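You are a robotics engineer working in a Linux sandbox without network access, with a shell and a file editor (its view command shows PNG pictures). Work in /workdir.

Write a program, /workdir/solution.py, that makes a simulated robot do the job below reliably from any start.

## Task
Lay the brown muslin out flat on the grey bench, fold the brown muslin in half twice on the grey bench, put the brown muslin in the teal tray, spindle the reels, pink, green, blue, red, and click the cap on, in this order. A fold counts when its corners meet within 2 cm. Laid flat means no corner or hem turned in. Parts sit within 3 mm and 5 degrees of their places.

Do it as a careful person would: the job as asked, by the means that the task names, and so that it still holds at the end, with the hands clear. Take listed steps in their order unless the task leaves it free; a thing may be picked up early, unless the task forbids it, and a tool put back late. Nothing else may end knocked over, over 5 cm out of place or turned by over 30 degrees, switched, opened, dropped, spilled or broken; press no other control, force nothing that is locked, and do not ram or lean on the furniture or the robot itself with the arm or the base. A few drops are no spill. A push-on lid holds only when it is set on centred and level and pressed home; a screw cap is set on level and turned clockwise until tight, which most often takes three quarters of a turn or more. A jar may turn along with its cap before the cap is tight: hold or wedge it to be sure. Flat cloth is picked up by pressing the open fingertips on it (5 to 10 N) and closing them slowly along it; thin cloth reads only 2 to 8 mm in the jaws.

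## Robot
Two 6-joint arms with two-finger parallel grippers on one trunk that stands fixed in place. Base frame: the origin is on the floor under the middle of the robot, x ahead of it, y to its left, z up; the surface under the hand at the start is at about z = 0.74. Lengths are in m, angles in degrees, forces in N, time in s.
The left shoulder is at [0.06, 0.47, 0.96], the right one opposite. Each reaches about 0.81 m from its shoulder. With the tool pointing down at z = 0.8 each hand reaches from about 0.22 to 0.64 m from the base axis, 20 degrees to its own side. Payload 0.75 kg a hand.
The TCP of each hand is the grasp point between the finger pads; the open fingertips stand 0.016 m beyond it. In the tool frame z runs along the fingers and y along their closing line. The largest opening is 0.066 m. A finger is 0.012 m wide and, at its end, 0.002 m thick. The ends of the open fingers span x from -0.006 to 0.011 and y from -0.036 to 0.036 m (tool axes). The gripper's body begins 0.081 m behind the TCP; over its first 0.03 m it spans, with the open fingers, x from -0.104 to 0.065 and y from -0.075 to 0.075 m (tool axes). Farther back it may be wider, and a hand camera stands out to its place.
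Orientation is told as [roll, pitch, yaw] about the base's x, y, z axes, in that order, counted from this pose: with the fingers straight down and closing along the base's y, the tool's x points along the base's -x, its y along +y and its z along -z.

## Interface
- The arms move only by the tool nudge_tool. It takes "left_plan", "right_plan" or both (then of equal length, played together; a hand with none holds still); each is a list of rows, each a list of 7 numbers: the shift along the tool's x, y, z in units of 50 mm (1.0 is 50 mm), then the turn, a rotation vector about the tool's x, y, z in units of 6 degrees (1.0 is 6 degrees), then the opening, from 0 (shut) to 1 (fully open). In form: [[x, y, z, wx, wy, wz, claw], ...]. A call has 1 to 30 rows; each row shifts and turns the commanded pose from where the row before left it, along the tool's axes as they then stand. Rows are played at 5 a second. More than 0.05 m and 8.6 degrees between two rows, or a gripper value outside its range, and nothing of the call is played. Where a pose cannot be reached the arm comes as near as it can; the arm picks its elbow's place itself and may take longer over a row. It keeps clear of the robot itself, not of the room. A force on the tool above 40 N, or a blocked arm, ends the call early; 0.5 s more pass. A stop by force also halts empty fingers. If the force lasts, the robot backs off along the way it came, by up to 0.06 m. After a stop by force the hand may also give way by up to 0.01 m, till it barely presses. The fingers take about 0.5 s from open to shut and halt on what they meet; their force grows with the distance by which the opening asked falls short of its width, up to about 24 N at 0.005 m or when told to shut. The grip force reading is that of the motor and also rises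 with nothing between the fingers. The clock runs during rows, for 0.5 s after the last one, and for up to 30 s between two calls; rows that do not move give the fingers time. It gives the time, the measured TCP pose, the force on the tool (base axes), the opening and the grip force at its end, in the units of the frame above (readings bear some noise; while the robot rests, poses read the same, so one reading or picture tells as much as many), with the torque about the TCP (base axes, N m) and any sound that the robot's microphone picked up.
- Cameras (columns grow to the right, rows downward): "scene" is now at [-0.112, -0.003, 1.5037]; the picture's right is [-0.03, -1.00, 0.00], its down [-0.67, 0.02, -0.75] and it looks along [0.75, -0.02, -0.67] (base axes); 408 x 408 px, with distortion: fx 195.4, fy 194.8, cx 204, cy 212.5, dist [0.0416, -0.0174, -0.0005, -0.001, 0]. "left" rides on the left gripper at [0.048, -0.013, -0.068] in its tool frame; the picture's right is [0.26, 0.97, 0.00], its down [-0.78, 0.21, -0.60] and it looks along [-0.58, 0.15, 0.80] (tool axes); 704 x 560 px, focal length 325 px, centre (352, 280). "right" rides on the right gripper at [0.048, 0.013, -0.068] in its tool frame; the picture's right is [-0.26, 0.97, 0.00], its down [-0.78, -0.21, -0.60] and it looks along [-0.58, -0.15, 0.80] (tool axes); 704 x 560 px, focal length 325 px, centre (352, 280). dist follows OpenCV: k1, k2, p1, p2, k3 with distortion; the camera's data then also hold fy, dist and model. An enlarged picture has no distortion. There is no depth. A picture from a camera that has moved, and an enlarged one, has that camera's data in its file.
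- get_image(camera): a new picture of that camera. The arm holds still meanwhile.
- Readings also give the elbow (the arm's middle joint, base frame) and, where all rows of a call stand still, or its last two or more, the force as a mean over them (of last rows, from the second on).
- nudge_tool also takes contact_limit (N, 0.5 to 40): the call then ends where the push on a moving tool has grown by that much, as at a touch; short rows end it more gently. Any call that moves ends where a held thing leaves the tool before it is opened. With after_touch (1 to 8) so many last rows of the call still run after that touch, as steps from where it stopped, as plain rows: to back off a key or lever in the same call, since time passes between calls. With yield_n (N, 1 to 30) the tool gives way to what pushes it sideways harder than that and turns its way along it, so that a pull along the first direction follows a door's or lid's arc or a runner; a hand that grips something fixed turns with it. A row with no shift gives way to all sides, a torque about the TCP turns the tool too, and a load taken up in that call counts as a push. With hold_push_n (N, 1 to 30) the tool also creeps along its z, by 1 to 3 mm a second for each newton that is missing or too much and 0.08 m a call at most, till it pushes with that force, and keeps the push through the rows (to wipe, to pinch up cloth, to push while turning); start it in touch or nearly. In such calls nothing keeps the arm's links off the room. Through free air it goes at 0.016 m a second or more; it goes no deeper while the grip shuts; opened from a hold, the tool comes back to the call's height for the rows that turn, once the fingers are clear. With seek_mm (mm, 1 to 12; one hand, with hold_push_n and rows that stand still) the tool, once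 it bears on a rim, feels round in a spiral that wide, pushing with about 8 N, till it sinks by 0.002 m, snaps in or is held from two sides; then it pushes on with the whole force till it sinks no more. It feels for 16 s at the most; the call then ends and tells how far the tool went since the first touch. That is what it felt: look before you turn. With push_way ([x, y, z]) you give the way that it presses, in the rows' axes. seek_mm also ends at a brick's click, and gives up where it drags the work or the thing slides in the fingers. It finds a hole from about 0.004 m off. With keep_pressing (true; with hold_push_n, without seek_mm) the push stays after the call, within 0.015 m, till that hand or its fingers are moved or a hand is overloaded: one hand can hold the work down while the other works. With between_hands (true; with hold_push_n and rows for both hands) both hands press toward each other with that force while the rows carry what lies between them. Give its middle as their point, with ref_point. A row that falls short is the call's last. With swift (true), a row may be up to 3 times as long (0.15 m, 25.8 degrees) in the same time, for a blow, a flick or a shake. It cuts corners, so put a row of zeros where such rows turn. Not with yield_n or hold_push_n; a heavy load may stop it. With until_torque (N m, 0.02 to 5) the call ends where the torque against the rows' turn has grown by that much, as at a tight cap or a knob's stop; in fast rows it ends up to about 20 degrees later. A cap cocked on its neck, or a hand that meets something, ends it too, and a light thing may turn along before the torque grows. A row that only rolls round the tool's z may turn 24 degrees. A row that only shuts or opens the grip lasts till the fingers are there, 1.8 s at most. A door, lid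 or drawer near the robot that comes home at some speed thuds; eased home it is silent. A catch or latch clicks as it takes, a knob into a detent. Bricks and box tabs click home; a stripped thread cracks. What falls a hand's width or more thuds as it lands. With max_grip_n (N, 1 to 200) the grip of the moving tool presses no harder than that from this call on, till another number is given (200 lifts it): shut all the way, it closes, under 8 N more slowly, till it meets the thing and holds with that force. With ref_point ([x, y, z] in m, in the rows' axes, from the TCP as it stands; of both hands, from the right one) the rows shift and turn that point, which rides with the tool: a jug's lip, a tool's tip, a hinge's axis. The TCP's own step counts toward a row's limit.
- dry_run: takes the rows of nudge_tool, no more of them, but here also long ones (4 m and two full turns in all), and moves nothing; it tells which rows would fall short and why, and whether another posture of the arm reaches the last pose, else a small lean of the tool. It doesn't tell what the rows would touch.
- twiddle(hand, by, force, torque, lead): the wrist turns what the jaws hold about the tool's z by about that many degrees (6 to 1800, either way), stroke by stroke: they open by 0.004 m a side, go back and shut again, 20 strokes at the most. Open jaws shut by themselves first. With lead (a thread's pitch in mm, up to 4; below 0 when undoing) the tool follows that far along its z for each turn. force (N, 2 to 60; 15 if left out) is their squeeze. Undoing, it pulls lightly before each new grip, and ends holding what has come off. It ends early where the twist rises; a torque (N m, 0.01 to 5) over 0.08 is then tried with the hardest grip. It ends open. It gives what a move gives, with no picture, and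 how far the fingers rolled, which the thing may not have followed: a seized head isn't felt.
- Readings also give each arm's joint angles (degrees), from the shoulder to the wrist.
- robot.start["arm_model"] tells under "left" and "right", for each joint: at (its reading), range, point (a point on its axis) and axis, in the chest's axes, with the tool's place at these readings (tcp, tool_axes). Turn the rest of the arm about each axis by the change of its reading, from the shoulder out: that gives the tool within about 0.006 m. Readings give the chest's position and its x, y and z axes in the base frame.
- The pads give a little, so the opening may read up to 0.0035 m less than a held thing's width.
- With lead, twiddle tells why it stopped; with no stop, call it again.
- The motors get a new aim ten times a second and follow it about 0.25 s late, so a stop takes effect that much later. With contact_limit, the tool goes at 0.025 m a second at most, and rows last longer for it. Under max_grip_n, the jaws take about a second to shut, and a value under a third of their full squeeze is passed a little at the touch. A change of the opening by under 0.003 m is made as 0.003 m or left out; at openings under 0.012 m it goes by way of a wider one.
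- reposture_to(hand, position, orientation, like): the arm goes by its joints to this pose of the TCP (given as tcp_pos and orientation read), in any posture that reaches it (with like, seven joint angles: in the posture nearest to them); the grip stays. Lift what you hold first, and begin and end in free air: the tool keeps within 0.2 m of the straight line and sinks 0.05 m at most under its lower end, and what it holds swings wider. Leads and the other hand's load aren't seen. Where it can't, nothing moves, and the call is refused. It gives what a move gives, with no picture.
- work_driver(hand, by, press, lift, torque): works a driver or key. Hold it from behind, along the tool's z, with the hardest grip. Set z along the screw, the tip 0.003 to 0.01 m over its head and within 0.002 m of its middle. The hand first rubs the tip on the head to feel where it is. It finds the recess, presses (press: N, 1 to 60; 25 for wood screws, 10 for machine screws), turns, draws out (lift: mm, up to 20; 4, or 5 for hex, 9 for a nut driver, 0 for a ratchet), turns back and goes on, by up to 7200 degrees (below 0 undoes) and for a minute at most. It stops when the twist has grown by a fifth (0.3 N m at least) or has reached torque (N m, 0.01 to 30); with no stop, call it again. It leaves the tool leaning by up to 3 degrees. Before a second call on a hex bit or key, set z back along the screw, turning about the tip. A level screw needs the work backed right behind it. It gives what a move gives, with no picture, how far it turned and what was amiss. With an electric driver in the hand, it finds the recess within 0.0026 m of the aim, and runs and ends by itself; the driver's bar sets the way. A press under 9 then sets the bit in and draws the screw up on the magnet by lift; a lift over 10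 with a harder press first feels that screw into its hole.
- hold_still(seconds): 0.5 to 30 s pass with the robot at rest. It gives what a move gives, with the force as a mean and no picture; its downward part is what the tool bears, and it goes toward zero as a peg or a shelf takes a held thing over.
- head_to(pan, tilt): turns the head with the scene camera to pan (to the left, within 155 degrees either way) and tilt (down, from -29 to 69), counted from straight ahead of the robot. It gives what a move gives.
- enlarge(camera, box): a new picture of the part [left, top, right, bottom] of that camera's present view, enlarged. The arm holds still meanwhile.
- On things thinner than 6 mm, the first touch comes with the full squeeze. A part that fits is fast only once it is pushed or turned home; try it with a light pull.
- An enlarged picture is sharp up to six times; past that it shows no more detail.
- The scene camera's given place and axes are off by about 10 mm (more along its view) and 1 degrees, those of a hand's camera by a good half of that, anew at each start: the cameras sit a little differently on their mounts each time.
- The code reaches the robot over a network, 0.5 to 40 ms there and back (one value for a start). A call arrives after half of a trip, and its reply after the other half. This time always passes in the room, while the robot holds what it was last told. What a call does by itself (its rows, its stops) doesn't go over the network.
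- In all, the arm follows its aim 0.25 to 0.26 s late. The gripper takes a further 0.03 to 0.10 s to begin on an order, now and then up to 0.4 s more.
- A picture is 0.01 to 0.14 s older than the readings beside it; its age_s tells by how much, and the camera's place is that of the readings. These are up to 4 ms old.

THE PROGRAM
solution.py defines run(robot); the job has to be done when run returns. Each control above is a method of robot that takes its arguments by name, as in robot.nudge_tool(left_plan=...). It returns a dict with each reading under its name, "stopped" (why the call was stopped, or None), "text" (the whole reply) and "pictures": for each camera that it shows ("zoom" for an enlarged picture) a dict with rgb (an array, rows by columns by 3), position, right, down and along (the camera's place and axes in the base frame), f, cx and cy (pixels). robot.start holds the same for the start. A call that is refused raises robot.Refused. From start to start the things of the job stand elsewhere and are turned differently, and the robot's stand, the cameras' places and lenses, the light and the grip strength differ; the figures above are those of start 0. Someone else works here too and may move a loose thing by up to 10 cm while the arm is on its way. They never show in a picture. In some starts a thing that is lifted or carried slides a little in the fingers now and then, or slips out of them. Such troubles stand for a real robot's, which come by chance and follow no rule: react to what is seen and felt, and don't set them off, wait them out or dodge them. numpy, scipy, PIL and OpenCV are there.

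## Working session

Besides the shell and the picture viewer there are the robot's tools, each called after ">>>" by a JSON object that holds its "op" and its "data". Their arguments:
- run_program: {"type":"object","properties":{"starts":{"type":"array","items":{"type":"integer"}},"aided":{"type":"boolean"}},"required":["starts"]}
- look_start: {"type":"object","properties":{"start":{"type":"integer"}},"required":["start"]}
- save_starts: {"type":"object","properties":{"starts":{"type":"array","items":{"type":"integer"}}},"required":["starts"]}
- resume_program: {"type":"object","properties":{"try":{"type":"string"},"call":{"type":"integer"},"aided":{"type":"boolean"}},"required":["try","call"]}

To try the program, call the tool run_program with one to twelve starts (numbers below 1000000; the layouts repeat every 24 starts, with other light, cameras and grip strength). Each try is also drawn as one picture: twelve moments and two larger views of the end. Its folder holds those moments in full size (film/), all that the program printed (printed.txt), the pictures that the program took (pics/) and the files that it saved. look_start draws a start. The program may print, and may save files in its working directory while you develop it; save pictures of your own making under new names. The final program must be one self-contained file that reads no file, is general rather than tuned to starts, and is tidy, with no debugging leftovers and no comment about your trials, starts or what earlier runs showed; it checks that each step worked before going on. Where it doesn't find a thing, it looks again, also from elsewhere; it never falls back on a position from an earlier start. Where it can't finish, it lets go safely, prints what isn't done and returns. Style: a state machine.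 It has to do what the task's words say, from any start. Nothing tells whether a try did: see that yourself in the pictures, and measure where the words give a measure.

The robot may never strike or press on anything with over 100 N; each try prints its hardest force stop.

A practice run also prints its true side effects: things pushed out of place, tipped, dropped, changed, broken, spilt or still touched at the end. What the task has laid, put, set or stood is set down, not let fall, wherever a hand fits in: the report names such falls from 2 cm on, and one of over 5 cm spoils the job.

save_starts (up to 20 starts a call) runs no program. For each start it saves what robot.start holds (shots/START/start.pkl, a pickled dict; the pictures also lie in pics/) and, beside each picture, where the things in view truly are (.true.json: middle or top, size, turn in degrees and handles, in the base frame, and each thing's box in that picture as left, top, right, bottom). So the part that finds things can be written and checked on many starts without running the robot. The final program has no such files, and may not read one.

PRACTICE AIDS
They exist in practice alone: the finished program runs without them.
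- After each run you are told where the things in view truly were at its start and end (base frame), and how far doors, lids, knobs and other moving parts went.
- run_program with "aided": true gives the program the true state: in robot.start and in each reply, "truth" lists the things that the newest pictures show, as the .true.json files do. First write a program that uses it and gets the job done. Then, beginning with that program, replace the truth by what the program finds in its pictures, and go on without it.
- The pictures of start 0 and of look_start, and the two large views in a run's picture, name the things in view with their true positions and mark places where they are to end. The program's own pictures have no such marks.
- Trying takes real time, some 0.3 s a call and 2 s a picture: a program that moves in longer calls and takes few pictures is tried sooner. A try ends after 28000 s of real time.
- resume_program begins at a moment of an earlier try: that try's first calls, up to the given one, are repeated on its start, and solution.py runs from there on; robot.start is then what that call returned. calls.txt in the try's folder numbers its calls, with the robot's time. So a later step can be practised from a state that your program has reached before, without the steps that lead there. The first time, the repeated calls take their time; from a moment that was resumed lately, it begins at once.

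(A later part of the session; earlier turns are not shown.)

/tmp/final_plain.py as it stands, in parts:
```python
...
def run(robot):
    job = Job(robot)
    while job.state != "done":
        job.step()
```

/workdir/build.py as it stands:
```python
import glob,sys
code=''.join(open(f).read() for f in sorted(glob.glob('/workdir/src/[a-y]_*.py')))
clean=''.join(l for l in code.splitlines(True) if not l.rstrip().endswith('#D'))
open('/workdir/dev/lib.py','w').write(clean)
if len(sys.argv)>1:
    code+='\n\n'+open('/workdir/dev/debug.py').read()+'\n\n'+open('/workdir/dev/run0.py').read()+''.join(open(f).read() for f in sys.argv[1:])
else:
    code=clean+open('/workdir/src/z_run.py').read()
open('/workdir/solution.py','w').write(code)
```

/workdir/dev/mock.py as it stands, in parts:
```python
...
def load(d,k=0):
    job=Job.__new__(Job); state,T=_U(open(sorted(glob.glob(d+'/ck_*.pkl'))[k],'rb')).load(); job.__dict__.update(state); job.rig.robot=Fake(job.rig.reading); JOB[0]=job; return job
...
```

>>> {"op": "run_program", "data": {"starts": [49,52,54,55,56,58,59,31,34,40,35,51], "aided": true}}

```text
start 49: the program crashed; ended at 295 s after 189 calls; force stops 0; side effects: ck tray was pushed out of place; picture: runs/183_start49/film.png
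truly, at the start (base frame, m): brown muslin middle [0.48, 0.016, 0.76], its own corners [[0.443, -0.01, 0.741], [0.496, -0.1, 0.745], [0.476, 0.095, 0.772], [0.447, 0.132, 0.742]], 20% lying open; grey bench top [0.68, 0.035, 0.74], turned -90.0 degrees; tray top [0.506, 0.293, 0.745], turned -91.0 degrees; pink lace reel middle [0.473, -0.341, 0.76], turned 76.0 degrees; green lace reel middle [0.354, -0.195, 0.76], turned -47.0 degrees; blue lace reel middle [0.304, -0.316, 0.756], turned -174.0 degrees; red lace reel middle [0.383, -0.383, 0.756], turned 93.0 degrees; wooden end cap middle [0.519, -0.163, 0.751], turned 178.0 degrees; small project board middle [0.47, -0.27, 0.744], turned -90.0 degrees; reel spindle middle [0.56, -0.245, 0.805], turned -90.0 degrees; teal tray middle [0.506, 0.293, 0.755], turned -91.0 degrees
truly, at the end (base frame, m): brown muslin middle [0.55, 0.104, 0.744], its own corners [[0.571, 0.322, 0.744], [0.506, -0.021, 0.752], [0.536, -0.103, 0.741], [0.353, 0.187, 0.741]], 57% lying open; grey bench top [0.68, 0.035, 0.74], turned -90.0 degrees; tray top [0.414, 0.575, 0.745], turned -90.0 degrees; pink lace reel middle [0.473, -0.341, 0.76], turned 76.0 degrees; green lace reel middle [0.354, -0.195, 0.76], turned -47.0 degrees; blue lace reel middle [0.304, -0.316, 0.756], turned -174.0 degrees; red lace reel middle [0.383, -0.383, 0.756], turned 93.0 degrees; wooden end cap middle [0.519, -0.163, 0.751], turned 178.0 degrees; teal tray middle [0.414, 0.575, 0.755], turned -90.0 degrees; small project board middle [0.47, -0.27, 0.744], turned -90.0 degrees; reel spindle middle [0.56, -0.245, 0.805], turned -90.0 degrees; yellow t-shirt middle [0.643, 0.549, 0.772], its own corners (two of the hem, then the upper outer ends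) [[0.564, 0.545, 0.741], [0.636, 0.553, 0.741], [0.692, 0.451, 0.741], [0.588, 0.626, 0.741]], the middle of its top edge [0.727, 0.527, 0.745], 20% lying open
Traceback (most recent call last):
  File "solution.py", line 2679, in run
    raise RuntimeError('practice build: stops after the second fold')
RuntimeError: practice build: stops after the second fold

start 52: the program crashed; ended at 301 s after 183 calls; force stops 0; side effects: ck tray was pushed out of place; picture: runs/183_start52/film.png
truly, at the start (base frame, m): brown muslin middle [0.516, -0.039, 0.762], its own corners [[0.48, -0.024, 0.741], [0.483, -0.151, 0.745], [0.507, 0.025, 0.781], [0.584, 0.088, 0.741]], 19% lying open; grey bench top [0.68, 0.035, 0.74], turned -90.0 degrees; tray top [0.472, 0.279, 0.745], turned -68.0 degrees; pink lace reel middle [0.507, -0.347, 0.76], turned 81.0 degrees; green lace reel middle [0.311, -0.229, 0.758], turned -123.0 degrees; blue lace reel middle [0.453, -0.206, 0.76], turned -100.0 degrees; red lace reel middle [0.422, -0.308, 0.76], turned -35.0 degrees; wooden end cap middle [0.588, -0.315, 0.757], turned -99.0 degrees; small project board middle [0.47, -0.27, 0.744], turned -90.0 degrees; reel spindle middle [0.56, -0.245, 0.805], turned -90.0 degrees; teal tray middle [0.472, 0.279, 0.755], turned -68.0 degrees
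truly, at the end (base frame, m): brown muslin middle [0.557, 0.166, 0.747], its own corners [[0.543, -0.057, 0.772], [0.502, 0.129, 0.741], [0.516, 0.393, 0.742], [0.503, 0.221, 0.753]], 33% lying open; grey bench top [0.68, 0.035, 0.74], turned -90.0 degrees; tray top [0.417, 0.57, 0.745], turned -89.0 degrees; pink lace reel middle [0.507, -0.347, 0.76], turned 81.0 degrees; green lace reel middle [0.311, -0.229, 0.758], turned -123.0 degrees; blue lace reel middle [0.453, -0.206, 0.76], turned -100.0 degrees; red lace reel middle [0.422, -0.308, 0.76], turned -35.0 degrees; teal tray middle [0.417, 0.57, 0.755], turned -89.0 degrees; small project board middle [0.47, -0.27, 0.744], turned -90.0 degrees; reel spindle middle [0.56, -0.245, 0.805], turned -90.0 degrees; yellow t-shirt middle [0.643, 0.549, 0.772], its own corners (two of the hem, then the upper outer ends) [[0.564, 0.545, 0.741], [0.636, 0.553, 0.741], [0.692, 0.451, 0.741], [0.588, 0.626, 0.741]], the middle of its top edge [0.727, 0.527, 0.745], 20% lying open
Traceback (most recent call last):
  File "solution.py", line 2679, in run
    raise RuntimeError('practice build: stops after the second fold')
RuntimeError: practice build: stops after the second fold

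start 54: the program crashed; ended at 331 s after 223 calls; force stops 0; side effects: ck tray was pushed out of place; picture: runs/183_start54/film.png
truly, at the start (base frame, m): brown muslin middle [0.471, -0.005, 0.76], its own corners [[0.436, 0.01, 0.741], [0.426, -0.118, 0.742], [0.465, 0.052, 0.764], [0.549, 0.134, 0.741]], 23% lying open; grey bench top [0.68, 0.035, 0.74], turned -90.0 degrees; tray top [0.457, 0.343, 0.745], turned -86.0 degrees; pink lace reel middle [0.308, -0.251, 0.757], turned -164.0 degrees; green lace reel middle [0.35, -0.157, 0.756], turned -19.0 degrees; blue lace reel middle [0.469, -0.185, 0.76], turned 165.0 degrees; red lace reel middle [0.4, -0.252, 0.76], turned 3.0 degrees; wooden end cap middle [0.396, -0.362, 0.757], turned -49.0 degrees; small project board middle [0.47, -0.27, 0.744], turned -90.0 degrees; reel spindle middle [0.56, -0.245, 0.805], turned -90.0 degrees; teal tray middle [0.457, 0.343, 0.755], turned -86.0 degrees
truly, at the end (base frame, m): brown muslin middle [0.448, 0.055, 0.743], its own corners [[0.343, 0.193, 0.741], [0.37, -0.095, 0.743], [0.362, -0.094, 0.745], [0.342, 0.191, 0.748]], 45% lying open; grey bench top [0.68, 0.035, 0.74], turned -90.0 degrees; tray top [0.416, 0.569, 0.745], turned -90.0 degrees; pink lace reel middle [0.308, -0.251, 0.757], turned -164.0 degrees; green lace reel middle [0.35, -0.157, 0.756], turned -19.0 degrees; blue lace reel middle [0.469, -0.185, 0.76], turned 165.0 degrees; red lace reel middle [0.4, -0.252, 0.76], turned 3.0 degrees; wooden end cap middle [0.396, -0.362, 0.757], turned -49.0 degrees; teal tray middle [0.416, 0.569, 0.755], turned -90.0 degrees; small project board middle [0.47, -0.27, 0.744], turned -90.0 degrees; reel spindle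 middle [0.56, -0.245, 0.805], turned -90.0 degrees; yellow t-shirt middle [0.643, 0.549, 0.772], its own corners (two of the hem, then the upper outer ends) [[0.564, 0.545, 0.741], [0.636, 0.553, 0.741], [0.692, 0.451, 0.741], [0.588, 0.626, 0.741]], the middle of its top edge [0.727, 0.527, 0.745], 20% lying open
Traceback (most recent call last):
  File "solution.py", line 2679, in run
    raise RuntimeError('practice build: stops after the second fold')
RuntimeError: practice build: stops after the second fold

start 55: the program crashed; ended at 285 s after 180 calls; force stops 0; side effects: ck tray was pushed out of place; picture: runs/183_start55/film.png
truly, at the start (base frame, m): brown muslin middle [0.558, -0.026, 0.764], its own corners [[0.521, -0.032, 0.741], [0.589, -0.116, 0.747], [0.533, 0.034, 0.784], [0.508, 0.091, 0.741]], 18% lying open; grey bench top [0.68, 0.035, 0.74], turned -90.0 degrees; tray top [0.477, 0.278, 0.745], turned -99.0 degrees; pink lace reel middle [0.453, -0.347, 0.76], turned 80.0 degrees; green lace reel middle [0.328, -0.155, 0.756], turned -33.0 degrees; blue lace reel middle [0.612, -0.324, 0.76], turned 91.0 degrees; red lace reel middle [0.31, -0.372, 0.757], turned 111.0 degrees; wooden end cap middle [0.449, -0.158, 0.748], turned -96.0 degrees; small project board middle [0.47, -0.27, 0.744], turned -90.0 degrees; reel spindle middle [0.56, -0.245, 0.805], turned -90.0 degrees; teal tray middle [0.477, 0.278, 0.755], turned -99.0 degrees
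truly, at the end (base frame, m): brown muslin middle [0.522, 0.1, 0.743], its own corners [[0.545, 0.284, 0.747], [0.57, -0.059, 0.756], [0.41, -0.09, 0.741], [0.347, 0.252, 0.747]], 67% lying open; grey bench top [0.68, 0.035, 0.74], turned -90.0 degrees; tray top [0.421, 0.569, 0.745], turned -90.0 degrees; pink lace reel middle [0.453, -0.347, 0.76], turned 80.0 degrees; green lace reel middle [0.328, -0.155, 0.756], turned -33.0 degrees; blue lace reel middle [0.612, -0.324, 0.76], turned 91.0 degrees; red lace reel middle [0.31, -0.372, 0.757], turned 111.0 degrees; wooden end cap middle [0.449, -0.158, 0.748], turned -96.0 degrees; teal tray middle [0.421, 0.569, 0.755], turned -90.0 degrees; small project board middle [0.47, -0.27, 0.744], turned -90.0 degrees; reel spindle middle [0.56, -0.245, 0.805], turned -90.0 degrees; yellow t-shirt middle [0.643, 0.55, 0.772], its own corners (two of the hem, then the upper outer ends) [[0.564, 0.546, 0.741], [0.636, 0.553, 0.741], [0.692, 0.451, 0.741], [0.588, 0.626, 0.741]], the middle of its top edge [0.727, 0.527, 0.745], 20% lying open
Traceback (most recent call last):
  File "solution.py", line 2679, in run
    raise RuntimeError('practice build: stops after the second fold')
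RuntimeError: practice build: stops after the second fold

start 56: the program crashed; ended at 353 s after 230 calls; force stops 0; side effects: ck tray was pushed out of place; picture: runs/183_start56/film.png
truly, at the start (base frame, m): brown muslin middle [0.5, 0.088, 0.761], its own corners [[0.469, 0.075, 0.741], [0.523, -0.005, 0.75], [0.485, 0.158, 0.772], [0.481, 0.207, 0.741]], 19% lying open; grey bench top [0.63, 0.085, 0.74], turned -90.0 degrees; tray top [0.391, 0.362, 0.745], turned -84.0 degrees; pink lace reel middle [0.415, -0.268, 0.76], turned -90.0 degrees; green lace reel middle [0.316, -0.11, 0.757], turned -166.0 degrees; blue lace reel middle [0.402, -0.182, 0.76], turned 150.0 degrees; red lace reel middle [0.319, -0.295, 0.76], turned -139.0 degrees; wooden end cap middle [0.381, -0.333, 0.748], turned -90.0 degrees; small project board middle [0.42, -0.22, 0.744], turned -90.0 degrees; reel spindle middle [0.51, -0.195, 0.805], turned -90.0 degrees
truly, at the end (base frame, m): brown muslin middle [0.341, 0.022, 0.742], its own corners [[0.257, -0.067, 0.741], [0.26, -0.056, 0.742], [0.26, -0.062, 0.741], [0.264, -0.065, 0.757]], 27% lying open; grey bench top [0.63, 0.085, 0.74], turned -90.0 degrees; tray top [0.372, 0.62, 0.745], turned -90.0 degrees; pink lace reel middle [0.415, -0.268, 0.76], turned -90.0 degrees; green lace reel middle [0.316, -0.11, 0.757], turned -166.0 degrees; blue lace reel middle [0.402, -0.182, 0.76], turned 150.0 degrees; red lace reel middle [0.319, -0.295, 0.76], turned -139.0 degrees; wooden end cap middle [0.381, -0.333, 0.748], turned -90.0 degrees; teal tray middle [0.372, 0.62, 0.755], turned -90.0 degrees; small project board middle [0.42, -0.22, 0.744], turned -90.0 degrees; reel spindle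 middle [0.51, -0.195, 0.805], turned -90.0 degrees; yellow t-shirt middle [0.593, 0.602, 0.772], its own corners (two of the hem, then the upper outer ends) [[0.514, 0.598, 0.741], [0.586, 0.603, 0.741], [0.642, 0.501, 0.741], [0.539, 0.677, 0.741]], the middle of its top edge [0.677, 0.577, 0.745], 20% lying open
Traceback (most recent call last):
  File "solution.py", line 2679, in run
    raise RuntimeError('practice build: stops after the second fold')
RuntimeError: practice build: stops after the second fold

start 58: the program crashed; ended at 337 s after 228 calls; force stops 0; side effects: ck tray was pushed out of place; picture: runs/183_start58/film.png
truly, at the start (base frame, m): brown muslin middle [0.487, -0.021, 0.762], its own corners [[0.445, -0.031, 0.741], [0.497, -0.125, 0.753], [0.475, 0.052, 0.773], [0.453, 0.102, 0.741]], 18% lying open; grey bench top [0.68, 0.035, 0.74], turned -90.0 degrees; tray top [0.443, 0.359, 0.745], turned -84.0 degrees; pink lace reel middle [0.483, -0.353, 0.76], turned -169.0 degrees; green lace reel middle [0.309, -0.229, 0.757], turned -21.0 degrees; blue lace reel middle [0.462, -0.165, 0.757], turned -96.0 degrees; red lace reel middle [0.38, -0.345, 0.76], turned 31.0 degrees; wooden end cap middle [0.405, -0.193, 0.757], turned -166.0 degrees; small project board middle [0.47, -0.27, 0.744], turned -90.0 degrees; reel spindle middle [0.56, -0.245, 0.805], turned -90.0 degrees
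truly, at the end (base frame, m): brown muslin middle [0.392, -0.022, 0.742], its own corners [[0.311, -0.113, 0.743], [0.314, -0.104, 0.742], [0.316, -0.11, 0.741], [0.312, -0.111, 0.746]], 26% lying open; grey bench top [0.68, 0.035, 0.74], turned -90.0 degrees; tray top [0.417, 0.575, 0.745], turned -89.0 degrees; pink lace reel middle [0.483, -0.353, 0.76], turned -169.0 degrees; green lace reel middle [0.309, -0.229, 0.757], turned -21.0 degrees; blue lace reel middle [0.462, -0.165, 0.757], turned -96.0 degrees; red lace reel middle [0.38, -0.345, 0.76], turned 31.0 degrees; wooden end cap middle [0.405, -0.193, 0.757], turned -166.0 degrees; teal tray middle [0.417, 0.575, 0.755], turned -89.0 degrees; small project board middle [0.47, -0.27, 0.744], turned -90.0 degrees; reel spindle middle [0.56, -0.245, 0.805], turned -90.0 degrees; yellow t-shirt middle [0.643, 0.55, 0.772], its own corners (two of the hem, then the upper outer ends) [[0.564, 0.546, 0.741], [0.636, 0.553, 0.741], [0.692, 0.451, 0.741], [0.588, 0.626, 0.741]], the middle of its top edge [0.727, 0.527, 0.745], 20% lying open
Traceback (most recent call last):
  File "solution.py", line 2679, in run
    raise RuntimeError('practice build: stops after the second fold')
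RuntimeError: practice build: stops after the second fold

start 59: the program crashed; ended at 310 s after 203 calls; force stops 0; side effects: ck tray was pushed out of place; picture: runs/183_start59/film.png
truly, at the start (base frame, m): brown muslin middle [0.569, -0.014, 0.763], its own corners [[0.536, -0.027, 0.741], [0.582, -0.119, 0.761], [0.543, 0.045, 0.779], [0.559, 0.116, 0.741]], 18% lying open; grey bench top [0.68, 0.035, 0.74], turned -90.0 degrees; tray top [0.429, 0.381, 0.745], turned -89.0 degrees; pink lace reel middle [0.501, -0.349, 0.76], turned 86.0 degrees; green lace reel middle [0.335, -0.231, 0.76], turned -94.0 degrees; blue lace reel middle [0.432, -0.204, 0.76], turned 102.0 degrees; red lace reel middle [0.304, -0.31, 0.756], turned -102.0 degrees; wooden end cap middle [0.42, -0.271, 0.757], turned 124.0 degrees; small project board middle [0.47, -0.27, 0.744], turned -90.0 degrees; reel spindle middle [0.56, -0.245, 0.805], turned -90.0 degrees; teal tray middle [0.429, 0.381, 0.755], turned -89.0 degrees
truly, at the end (base frame, m): brown muslin middle [0.459, 0.056, 0.742], its own corners [[0.367, 0.216, 0.741], [0.385, -0.106, 0.741], [0.383, -0.109, 0.743], [0.365, 0.214, 0.741]], 47% lying open; grey bench top [0.68, 0.035, 0.74], turned -90.0 degrees; tray top [0.421, 0.574, 0.745], turned -89.0 degrees; pink lace reel middle [0.501, -0.349, 0.76], turned 86.0 degrees; green lace reel middle [0.335, -0.231, 0.76], turned -94.0 degrees; blue lace reel middle [0.432, -0.204, 0.76], turned 102.0 degrees; red lace reel middle [0.304, -0.31, 0.756], turned -102.0 degrees; wooden end cap middle [0.42, -0.271, 0.757], turned 124.0 degrees; teal tray middle [0.421, 0.574, 0.755], turned -89.0 degrees; small project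 board middle [0.47, -0.27, 0.744], turned -90.0 degrees; reel spindle middle [0.56, -0.245, 0.805], turned -90.0 degrees; yellow t-shirt middle [0.643, 0.55, 0.772], its own corners (two of the hem, then the upper outer ends) [[0.564, 0.546, 0.741], [0.636, 0.553, 0.741], [0.692, 0.451, 0.741], [0.589, 0.626, 0.741]], the middle of its top edge [0.727, 0.527, 0.745], 20% lying open
Traceback (most recent call last):
  File "solution.py", line 2679, in run
    raise RuntimeError('practice build: stops after the second fold')
RuntimeError: practice build: stops after the second fold

start 31: the program crashed; ended at 351 s after 230 calls; force stops 0; side effects: ck tray was pushed out of place; picture: runs/183_start31/film.png
truly, at the start (base frame, m): brown muslin middle [0.558, -0.026, 0.764], its own corners [[0.521, -0.032, 0.741], [0.589, -0.116, 0.747], [0.533, 0.034, 0.784], [0.508, 0.091, 0.741]], 18% lying open; grey bench top [0.68, 0.035, 0.74], turned -90.0 degrees; tray top [0.477, 0.278, 0.745], turned -99.0 degrees; pink lace reel middle [0.453, -0.347, 0.76], turned 80.0 degrees; green lace reel middle [0.328, -0.155, 0.756], turned -33.0 degrees; blue lace reel middle [0.612, -0.324, 0.76], turned 91.0 degrees; red lace reel middle [0.31, -0.372, 0.757], turned 111.0 degrees; wooden end cap middle [0.449, -0.158, 0.748], turned -96.0 degrees; small project board middle [0.47, -0.27, 0.744], turned -90.0 degrees; reel spindle middle [0.56, -0.245, 0.805], turned -90.0 degrees; teal tray middle [0.477, 0.278, 0.755], turned -99.0 degrees
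truly, at the end (base frame, m): brown muslin middle [0.384, -0.014, 0.744], its own corners [[0.312, -0.104, 0.743], [0.28, -0.077, 0.741], [0.314, -0.114, 0.741], [0.315, -0.106, 0.746]], 27% lying open; grey bench top [0.68, 0.035, 0.74], turned -90.0 degrees; tray top [0.419, 0.568, 0.745], turned -90.0 degrees; pink lace reel middle [0.453, -0.347, 0.76], turned 80.0 degrees; green lace reel middle [0.328, -0.155, 0.756], turned -33.0 degrees; blue lace reel middle [0.612, -0.324, 0.76], turned 91.0 degrees; red lace reel middle [0.31, -0.372, 0.757], turned 111.0 degrees; wooden end cap middle [0.449, -0.158, 0.748], turned -96.0 degrees; teal tray middle [0.419, 0.568, 0.755], turned -90.0 degrees; small project board middle [0.47, -0.27, 0.744], turned -90.0 degrees; reel spindle middle [0.56, -0.245, 0.805], turned -90.0 degrees; yellow t-shirt middle [0.643, 0.549, 0.772], its own corners (two of the hem, then the upper outer ends) [[0.564, 0.545, 0.741], [0.636, 0.553, 0.741], [0.692, 0.451, 0.741], [0.588, 0.626, 0.741]], the middle of its top edge [0.727, 0.527, 0.745], 20% lying open
Traceback (most recent call last):
  File "solution.py", line 2679, in run
    raise RuntimeError('practice build: stops after the second fold')
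RuntimeError: practice build: stops after the second fold

start 34: the program crashed; ended at 345 s after 223 calls; force stops 0; side effects: ck tray was pushed out of place; picture: runs/183_start34/film.png
truly, at the start (base frame, m): brown muslin middle [0.487, -0.021, 0.762], its own corners [[0.445, -0.031, 0.741], [0.497, -0.125, 0.753], [0.475, 0.052, 0.773], [0.453, 0.102, 0.741]], 18% lying open; grey bench top [0.68, 0.035, 0.74], turned -90.0 degrees; tray top [0.443, 0.359, 0.745], turned -84.0 degrees; pink lace reel middle [0.483, -0.353, 0.76], turned -169.0 degrees; green lace reel middle [0.309, -0.229, 0.757], turned -21.0 degrees; blue lace reel middle [0.462, -0.165, 0.757], turned -96.0 degrees; red lace reel middle [0.38, -0.345, 0.76], turned 31.0 degrees; wooden end cap middle [0.405, -0.193, 0.757], turned -166.0 degrees; small project board middle [0.47, -0.27, 0.744], turned -90.0 degrees; reel spindle middle [0.56, -0.245, 0.805], turned -90.0 degrees; teal tray middle [0.443, 0.359, 0.755], turned -84.0 degrees
truly, at the end (base frame, m): brown muslin middle [0.386, -0.014, 0.743], its own corners [[0.279, -0.077, 0.741], [0.317, -0.103, 0.742], [0.316, -0.106, 0.741], [0.309, -0.105, 0.748]], 27% lying open; grey bench top [0.68, 0.035, 0.74], turned -90.0 degrees; tray top [0.418, 0.577, 0.745], turned -90.0 degrees; pink lace reel middle [0.483, -0.353, 0.76], turned -169.0 degrees; green lace reel middle [0.309, -0.229, 0.757], turned -21.0 degrees; blue lace reel middle [0.462, -0.165, 0.757], turned -96.0 degrees; red lace reel middle [0.38, -0.345, 0.76], turned 31.0 degrees; wooden end cap middle [0.405, -0.193, 0.757], turned -166.0 degrees; teal tray middle [0.418, 0.577, 0.755], turned -90.0 degrees; small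 project board middle [0.47, -0.27, 0.744], turned -90.0 degrees; reel spindle middle [0.56, -0.245, 0.805], turned -90.0 degrees; yellow t-shirt middle [0.643, 0.552, 0.772], its own corners (two of the hem, then the upper outer ends) [[0.564, 0.548, 0.741], [0.636, 0.553, 0.741], [0.692, 0.451, 0.741], [0.59, 0.631, 0.741]], the middle of its top edge [0.727, 0.527, 0.745], 21% lying open
Traceback (most recent call last):
  File "solution.py", line 2679, in run
    raise RuntimeError('practice build: stops after the second fold')
RuntimeError: practice build: stops after the second fold

start 40: the program crashed; ended at 295 s after 182 calls; force stops 0; side effects: ck tray was pushed out of place; picture: runs/183_start40/film.png
truly, at the start (base frame, m): brown muslin middle [0.507, 0.04, 0.765], its own corners [[0.472, 0.026, 0.741], [0.534, -0.045, 0.751], [0.489, 0.104, 0.775], [0.5, 0.169, 0.741]], 18% lying open; grey bench top [0.63, 0.085, 0.74], turned -90.0 degrees; tray top [0.42, 0.323, 0.745], turned -84.0 degrees; pink lace reel middle [0.382, -0.332, 0.757], turned -99.0 degrees; green lace reel middle [0.323, -0.126, 0.76], turned 29.0 degrees; blue lace reel middle [0.413, -0.108, 0.756], turned -99.0 degrees; red lace reel middle [0.32, -0.222, 0.76], turned 176.0 degrees; wooden end cap middle [0.415, -0.243, 0.757], turned 53.0 degrees; small project board middle [0.42, -0.22, 0.744], turned -90.0 degrees; reel spindle middle [0.51, -0.195, 0.805], turned -90.0 degrees; teal tray middle [0.42, 0.323, 0.755], turned -84.0 degrees
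truly, at the end (base frame, m): brown muslin middle [0.433, 0.117, 0.741], its own corners [[0.268, 0.304, 0.741], [0.247, -0.047, 0.741], [0.597, -0.064, 0.744], [0.616, 0.288, 0.741]], 99% lying open; grey bench top [0.63, 0.085, 0.74], turned -90.0 degrees; tray top [0.373, 0.624, 0.745], turned -90.0 degrees; pink lace reel middle [0.382, -0.332, 0.757], turned -99.0 degrees; green lace reel middle [0.323, -0.126, 0.76], turned 29.0 degrees; blue lace reel middle [0.413, -0.108, 0.756], turned -99.0 degrees; red lace reel middle [0.32, -0.222, 0.76], turned 176.0 degrees; wooden end cap middle [0.415, -0.243, 0.757], turned 53.0 degrees; teal tray middle [0.373, 0.624, 0.755], turned -90.0 degrees; small project board middle [0.42, -0.22, 0.744], turned -90.0 degrees; reel spindle middle [0.51, -0.195, 0.805], turned -90.0 degrees; yellow t-shirt middle [0.595, 0.611, 0.769], its own corners (two of the hem, then the upper outer ends) [[0.513, 0.597, 0.742], [0.586, 0.603, 0.741], [0.642, 0.501, 0.741], [0.555, 0.702, 0.741]], the middle of its top edge [0.677, 0.576, 0.745], 21% lying open
Traceback (most recent call last):
  File "solution.py", line 2679, in run
    raise RuntimeError('practice build: stops after the second fold')
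RuntimeError: practice build: stops after the second fold

start 35: the program crashed; ended at 298 s after 183 calls; force stops 0; side effects: ck tray was pushed out of place; picture: runs/183_start35/film.png
truly, at the start (base frame, m): brown muslin middle [0.569, -0.014, 0.763], its own corners [[0.536, -0.027, 0.741], [0.582, -0.119, 0.761], [0.543, 0.045, 0.779], [0.559, 0.116, 0.741]], 18% lying open; grey bench top [0.68, 0.035, 0.74], turned -90.0 degrees; tray top [0.429, 0.381, 0.745], turned -89.0 degrees; pink lace reel middle [0.501, -0.349, 0.76], turned 86.0 degrees; green lace reel middle [0.335, -0.231, 0.76], turned -94.0 degrees; blue lace reel middle [0.432, -0.204, 0.76], turned 102.0 degrees; red lace reel middle [0.304, -0.31, 0.756], turned -102.0 degrees; wooden end cap middle [0.42, -0.271, 0.757], turned 124.0 degrees; small project board middle [0.47, -0.27, 0.744], turned -90.0 degrees; reel spindle middle [0.56, -0.245, 0.805], turned -90.0 degrees; teal tray middle [0.429, 0.381, 0.755], turned -89.0 degrees
truly, at the end (base frame, m): brown muslin middle [0.482, 0.119, 0.741], its own corners [[0.656, 0.299, 0.741], [0.655, -0.047, 0.741], [0.307, -0.055, 0.743], [0.31, 0.293, 0.755]], 99% lying open; grey bench top [0.68, 0.035, 0.74], turned -90.0 degrees; tray top [0.419, 0.576, 0.745], turned -90.0 degrees; pink lace reel middle [0.501, -0.349, 0.76], turned 86.0 degrees; green lace reel middle [0.335, -0.231, 0.76], turned -94.0 degrees; blue lace reel middle [0.432, -0.204, 0.76], turned 102.0 degrees; red lace reel middle [0.304, -0.31, 0.756], turned -102.0 degrees; wooden end cap middle [0.42, -0.271, 0.757], turned 124.0 degrees; teal tray middle [0.419, 0.576, 0.755], turned -90.0 degrees; small project board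 middle [0.47, -0.27, 0.744], turned -90.0 degrees; reel spindle middle [0.56, -0.245, 0.805], turned -90.0 degrees; yellow t-shirt middle [0.643, 0.55, 0.772], its own corners (two of the hem, then the upper outer ends) [[0.564, 0.546, 0.741], [0.636, 0.553, 0.741], [0.692, 0.451, 0.741], [0.588, 0.626, 0.741]], the middle of its top edge [0.727, 0.527, 0.745], 20% lying open
Traceback (most recent call last):
  File "solution.py", line 2679, in run
    raise RuntimeError('practice build: stops after the second fold')
RuntimeError: practice build: stops after the second fold

start 51: the program crashed; ended at 382 s after 228 calls; force stops 0; side effects: ck tray was pushed out of place; ck muslin is still touched; picture: runs/183_start51/film.png
truly, at the start (base frame, m): brown muslin middle [0.53, 0.102, 0.764], its own corners [[0.491, 0.093, 0.741], [0.502, 0.006, 0.745], [0.496, 0.15, 0.789], [0.52, 0.244, 0.746]], 19% lying open; tray top [0.429, 0.311, 0.745], turned -101.0 degrees; pink lace reel middle [0.403, -0.218, 0.76], turned -4.0 degrees; green lace reel middle [0.301, -0.189, 0.76], turned -166.0 degrees; blue lace reel middle [0.389, -0.111, 0.757], turned -77.0 degrees; red lace reel middle [0.415, -0.324, 0.757], turned 7.0 degrees; wooden end cap middle [0.52, -0.285, 0.757], turned -90.0 degrees; small project board middle [0.42, -0.22, 0.744], turned -90.0 degrees; reel spindle middle [0.51, -0.195, 0.805], turned -90.0 degrees; teal tray middle [0.429, 0.311, 0.755], turned -101.0 degrees
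truly, at the end (base frame, m): brown muslin middle [0.179, 0.174, 0.971], its own corners [[0.182, 0.058, 0.767], [0.115, 0.35, 0.864], [0.148, 0.302, 1.027], [0.168, -0.012, 1.082]], 10% lying open; grey bench top [0.63, 0.085, 0.74], turned -90.0 degrees; tray top [0.358, 0.624, 0.745], turned -88.0 degrees; pink lace reel middle [0.403, -0.218, 0.76], turned -4.0 degrees; green lace reel middle [0.301, -0.189, 0.76], turned -166.0 degrees; blue lace reel middle [0.389, -0.111, 0.757], turned -77.0 degrees; red lace reel middle [0.415, -0.324, 0.757], turned 7.0 degrees
Traceback (most recent call last):
  File "solution.py", line 2679, in run
    raise RuntimeError('practice build: stops after the second fold')
RuntimeError: practice build: stops after the second fold
```

```bash
cd /workdir && cp /tmp/final_plain.py solution.py && for d in runs/183_start*; do echo "$d: $(grep -i 'pleat\|lifted w\|SQUARE\|TROUBLE\|Traceback\|Error\| laid\|CUT' $d/log.txt | sed 's/right tip.*w0/w0/; s/ low .*//' | cut -c1-90 | tr '\n' '|')"; done | cut -c6-700
```

```text
183_start31:   pleat 0.036 0.032 0.001 0.033 0.0016|  pleat 0.05 0.044 0.002 0.038 0.0016|  pleat 0.065 0.06 0.004 0.05 0.0016|  pleat shut [217 t330.9] w0.0025|  lifted w 0.0016 0.0025 [0.148, -0.001, -0.006]|   laid [-2.0, 10.0, 2.0] [-34.0, 37.0, 0.0] [1.0, 8.0, 5.0]|SQUARE False 0.0052|
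183_start34:   pleat 0.036 0.035 0.002 0.029 0.0044|  pleat 0.05 0.046 0.002 0.037 0.0044|  pleat 0.065 0.054 0.003 0.049 0.0044|  pleat shut [210 t319.6] w0.0027|  lifted w 0.0044 0.0024 [0.153, -0.002, 0.003]|   laid [-37.0, 29.0, 0.0] [1.0, 3.0, 1.0] [-7.0, 1.0, 7.0]|SQUARE False 0.0059|
183_start35: TROUBLE spread the muslin slipped out of the fingers|
183_start40: 
183_start49: 
183_start51: TROUBLE move_tray_aside the muslin is not where it was seen|TROUBLE spread the muslin slipped out of the fingers|CUT|
183_start52: 
183_start54:   pleat 0.036 0.012 -0.002 0.045 0.0016|  pleat 0.05 0.021 -0.001 0.053 0.0016|  pleat 0.065 0.034 0.0 0.061 0.0016|  pleat 0.08 0.044 0.002 0.072 0.0016|  pleat shut [218 t323.5] w0.0019|TROUBLE fold_twice the fingers did not catch all layers|
183_start55: 
183_start56:   pleat 0.036 0.029 -0.001 0.031 0.0019|  pleat 0.05 0.039 -0.001 0.04 0.0019|  pleat 0.065 0.049 -0.002 0.053 0.0022|  pleat shut [217 t332.3] w0.0032|  lifted w 0.0019 0.0032 [0.15, 0.006, 0.002]|   laid [-3.0, -5.0, 0.0] [-0.0, 6.0, 1.0] [4.0, -3.0, 16.0]|SQUARE True 0.0011|
183_start58:   pleat 0.036 0.037 -0.004 0.032 0.0024|  pleat 0.05 0.044 -0.003 0.039 0.0024|  pleat 0.065 0.051 -0.005 0.051 0.0024|  pleat shut [215 t316.0] w0.0048|  lifted w 0.0024 0.0048 [0.151, 0.003, 0.006]|   laid [-5.0, -3.0, 2.0] [-2.0, 6.0, 1.0] [-4.0, -1.0, 5.0]|SQUARE True 0.0007|
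183_start59:   pleat 0.036 0.02 -0.002 0.041 0.002|  pleat 0.05 0.025 -0.002 0.05 0.002|  pleat 0.065 0.028 -0.006 0.063 0.002|  pleat 0.08 0.03 -0.007 0.08 0.002|TROUBLE fold_twice no upright pleat has risen in the middle of the strip|
```

View /workdir/runs/182_start49/film.png

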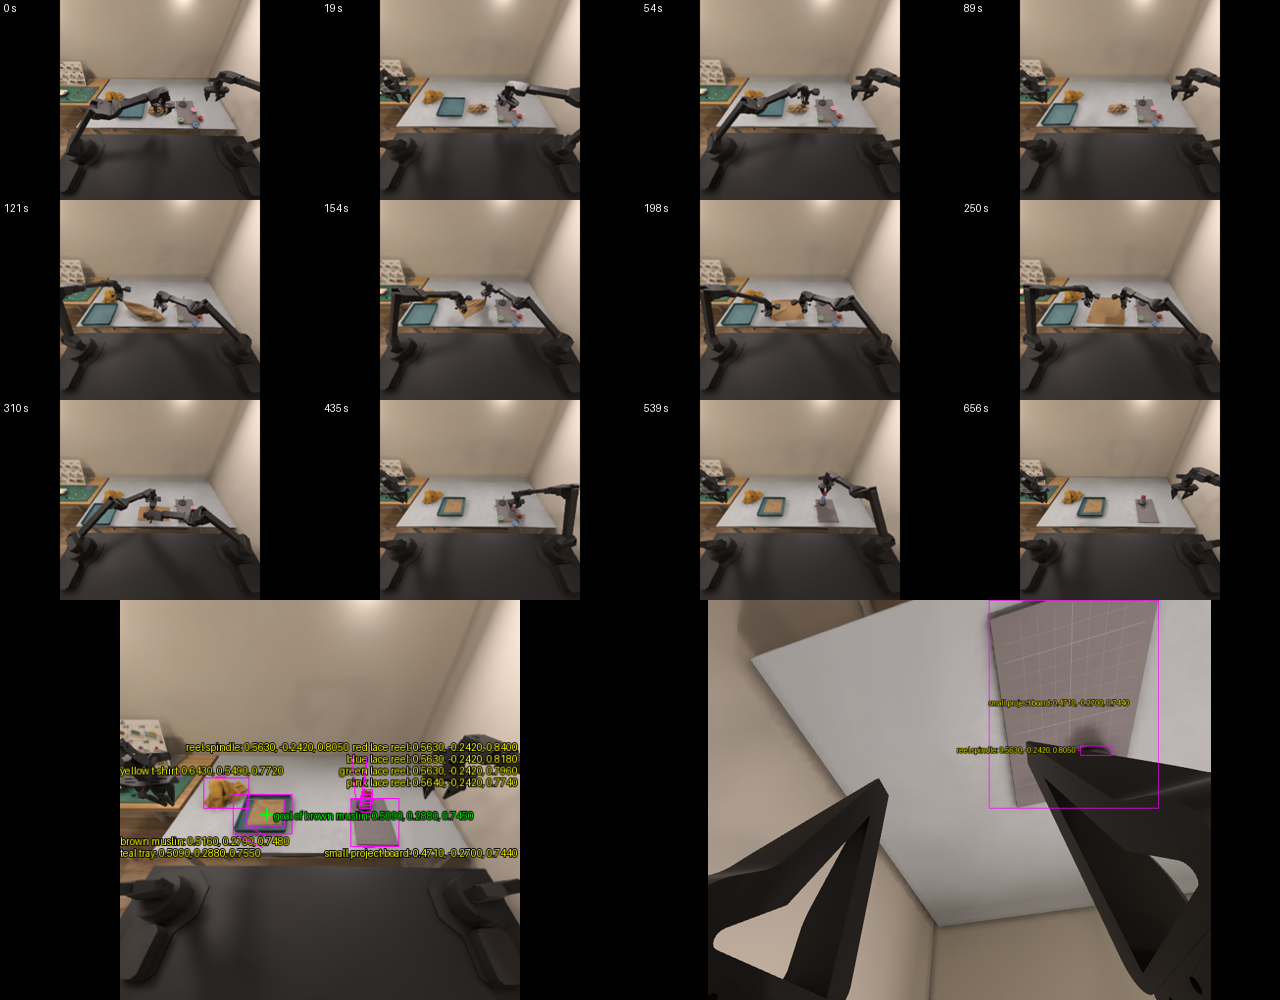

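```bash
cd /workdir && export OMP_NUM_THREADS=1 && cp /tmp/src_plain/*.py src/ && python build.py && cmp solution.py /tmp/final_plain.py && python dev/names.py && diff /tmp/solution_182.py solution.py; python - <<'EOF'
import pickle,glob,solution
start=pickle.load(open(sorted(glob.glob('shots/*/start.pkl'))[0],'rb'))
class R:
    class Refused(Exception): pass
    def __init__(s,t): s.start=dict(start,time_s=t)
    def __getattr__(s,n):
        def f(**k): raise R.Refused(n)
        return f
solution.run(R(0.0)); solution.run(R(7000.0))
import cv2,numpy as np
ims=[]
for s in (48,49,53):
    fs=sorted(glob.glob(f'runs/182_start{s}/pics/*.png'))[-2:]
    print(fs)
    ims.append(np.vstack([cv2.resize(cv2.imread(f),(500,420)) for f in fs]))
cv2.imwrite('/tmp/caps.png',np.hstack(ims))
EOF
grep -n -i "#D\|TRUTH\|debug\|pickle\|start [0-9]\|earlier run\|trial" solution.py
```

```text
1515,1522d1514
<     def pinch_again(self, hand, grip):
<         """Open the fingers and pinch harder at the same spot, to take the lower layer too."""
<         self.rig.move({hand: bench_pose(grip.spot, grip.axes, 0.003)}, step=0.012)
<         self.rig.set_jaws({hand: 0.02}, rows=2)
<         self.rig.move({hand: bench_pose(grip.spot, grip.axes, 0.02)}, step=0.012)
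<         if not self.pinch(hand, grip, PINCH_PRESS + 3.0):
<             raise Trouble("the fingers did not catch the muslin")
< 
1820,1821d1811
<         if self.rig.opening("left") < TWO_LAYERS:
<             self.pinch_again("left", left)
2331,2332c2321,2322
<     STATES = {"survey": (3, "survey", 0), "move_tray_aside": (50, "move_tray_aside", 0), "spread": (30, "spread", 0),
<               "fold_once": (12, "spread", 1), "fold_twice": (12, "spread", 1), "fetch_tray": (30, "fetch_tray", 2),
---
>     STATES = {"survey": (3, "survey", 0), "move_tray_aside": (120, "move_tray_aside", 0), "spread": (80, "spread", 0),
>               "fold_once": (24, "spread", 1), "fold_twice": (24, "spread", 1), "fetch_tray": (40, "fetch_tray", 2),
2338,2339c2328,2329
<     SPREADING_LIMIT = 740     # the robot's time after which the muslin is spread no further
<     TIME_LIMIT = 1080         # and that after which no step is begun
---
>     SPREADING_LIMIT = 5000    # the robot's time after which the muslin is spread no further
>     TIME_LIMIT = 6000         # and that after which no step is begun
2351,2353c2341,2344
<         if self.visits[state] > most or self.rig.reading["time_s"] > (self.TIME_LIMIT if phase else self.SPREADING_LIMIT):
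<             self.give_up()
<             return
---
>         if self.visits[state] > most:
>             return self.give_up("too many attempts")
>         if self.rig.reading["time_s"] > (self.TIME_LIMIT if phase else self.SPREADING_LIMIT):
>             return self.give_up("out of time")
2356c2347
<         except Trouble as trouble:
---
>         except (Trouble, ValueError, IndexError, cv2.error) as trouble:     # the others come of pictures that make no sense
2368c2359
<     def give_up(self):
---
>     def give_up(self, reason):
2370c2361,2362
<         print(f"Gave up in '{self.state}' ({self.trouble}). Not done:", "; ".join(self.STEPS[self.STATES[self.state][2]:]))
---
>         print(f"Gave up in '{self.state}': {reason}. Last trouble: {self.trouble}.")
>         print("Not done:", "; ".join(self.STEPS[self.STATES[self.state][2]:]))
Gave up in 'survey': too many attempts. Last trouble: head_to was refused: head_to.
Not done: laying the muslin flat; folding it twice; putting it in the tray; putting the tray back; spindling the reels; clicking the cap on
Gave up in 'survey': out of time. Last trouble: None.
Not done: laying the muslin flat; folding it twice; putting it in the tray; putting the tray back; spindling the reels; clicking the cap on
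['runs/182_start48/pics/751_right.png', 'runs/182_start48/pics/762_right.png']
['runs/182_start49/pics/490_right.png', 'runs/182_start49/pics/492_right.png']
['runs/182_start53/pics/566_right.png', 'runs/182_start53/pics/568_right.png']
```

View /tmp/caps.png

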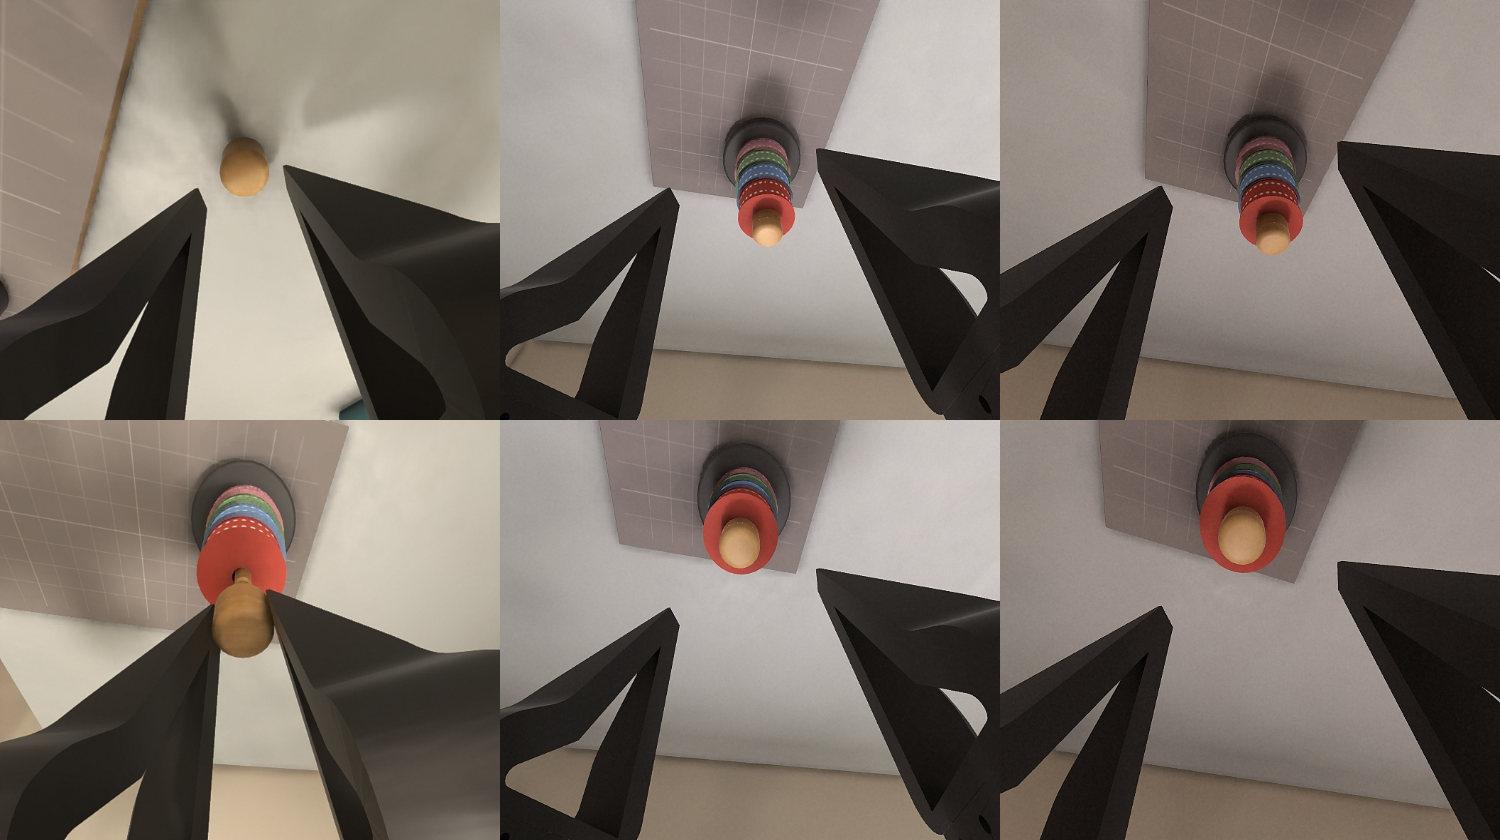

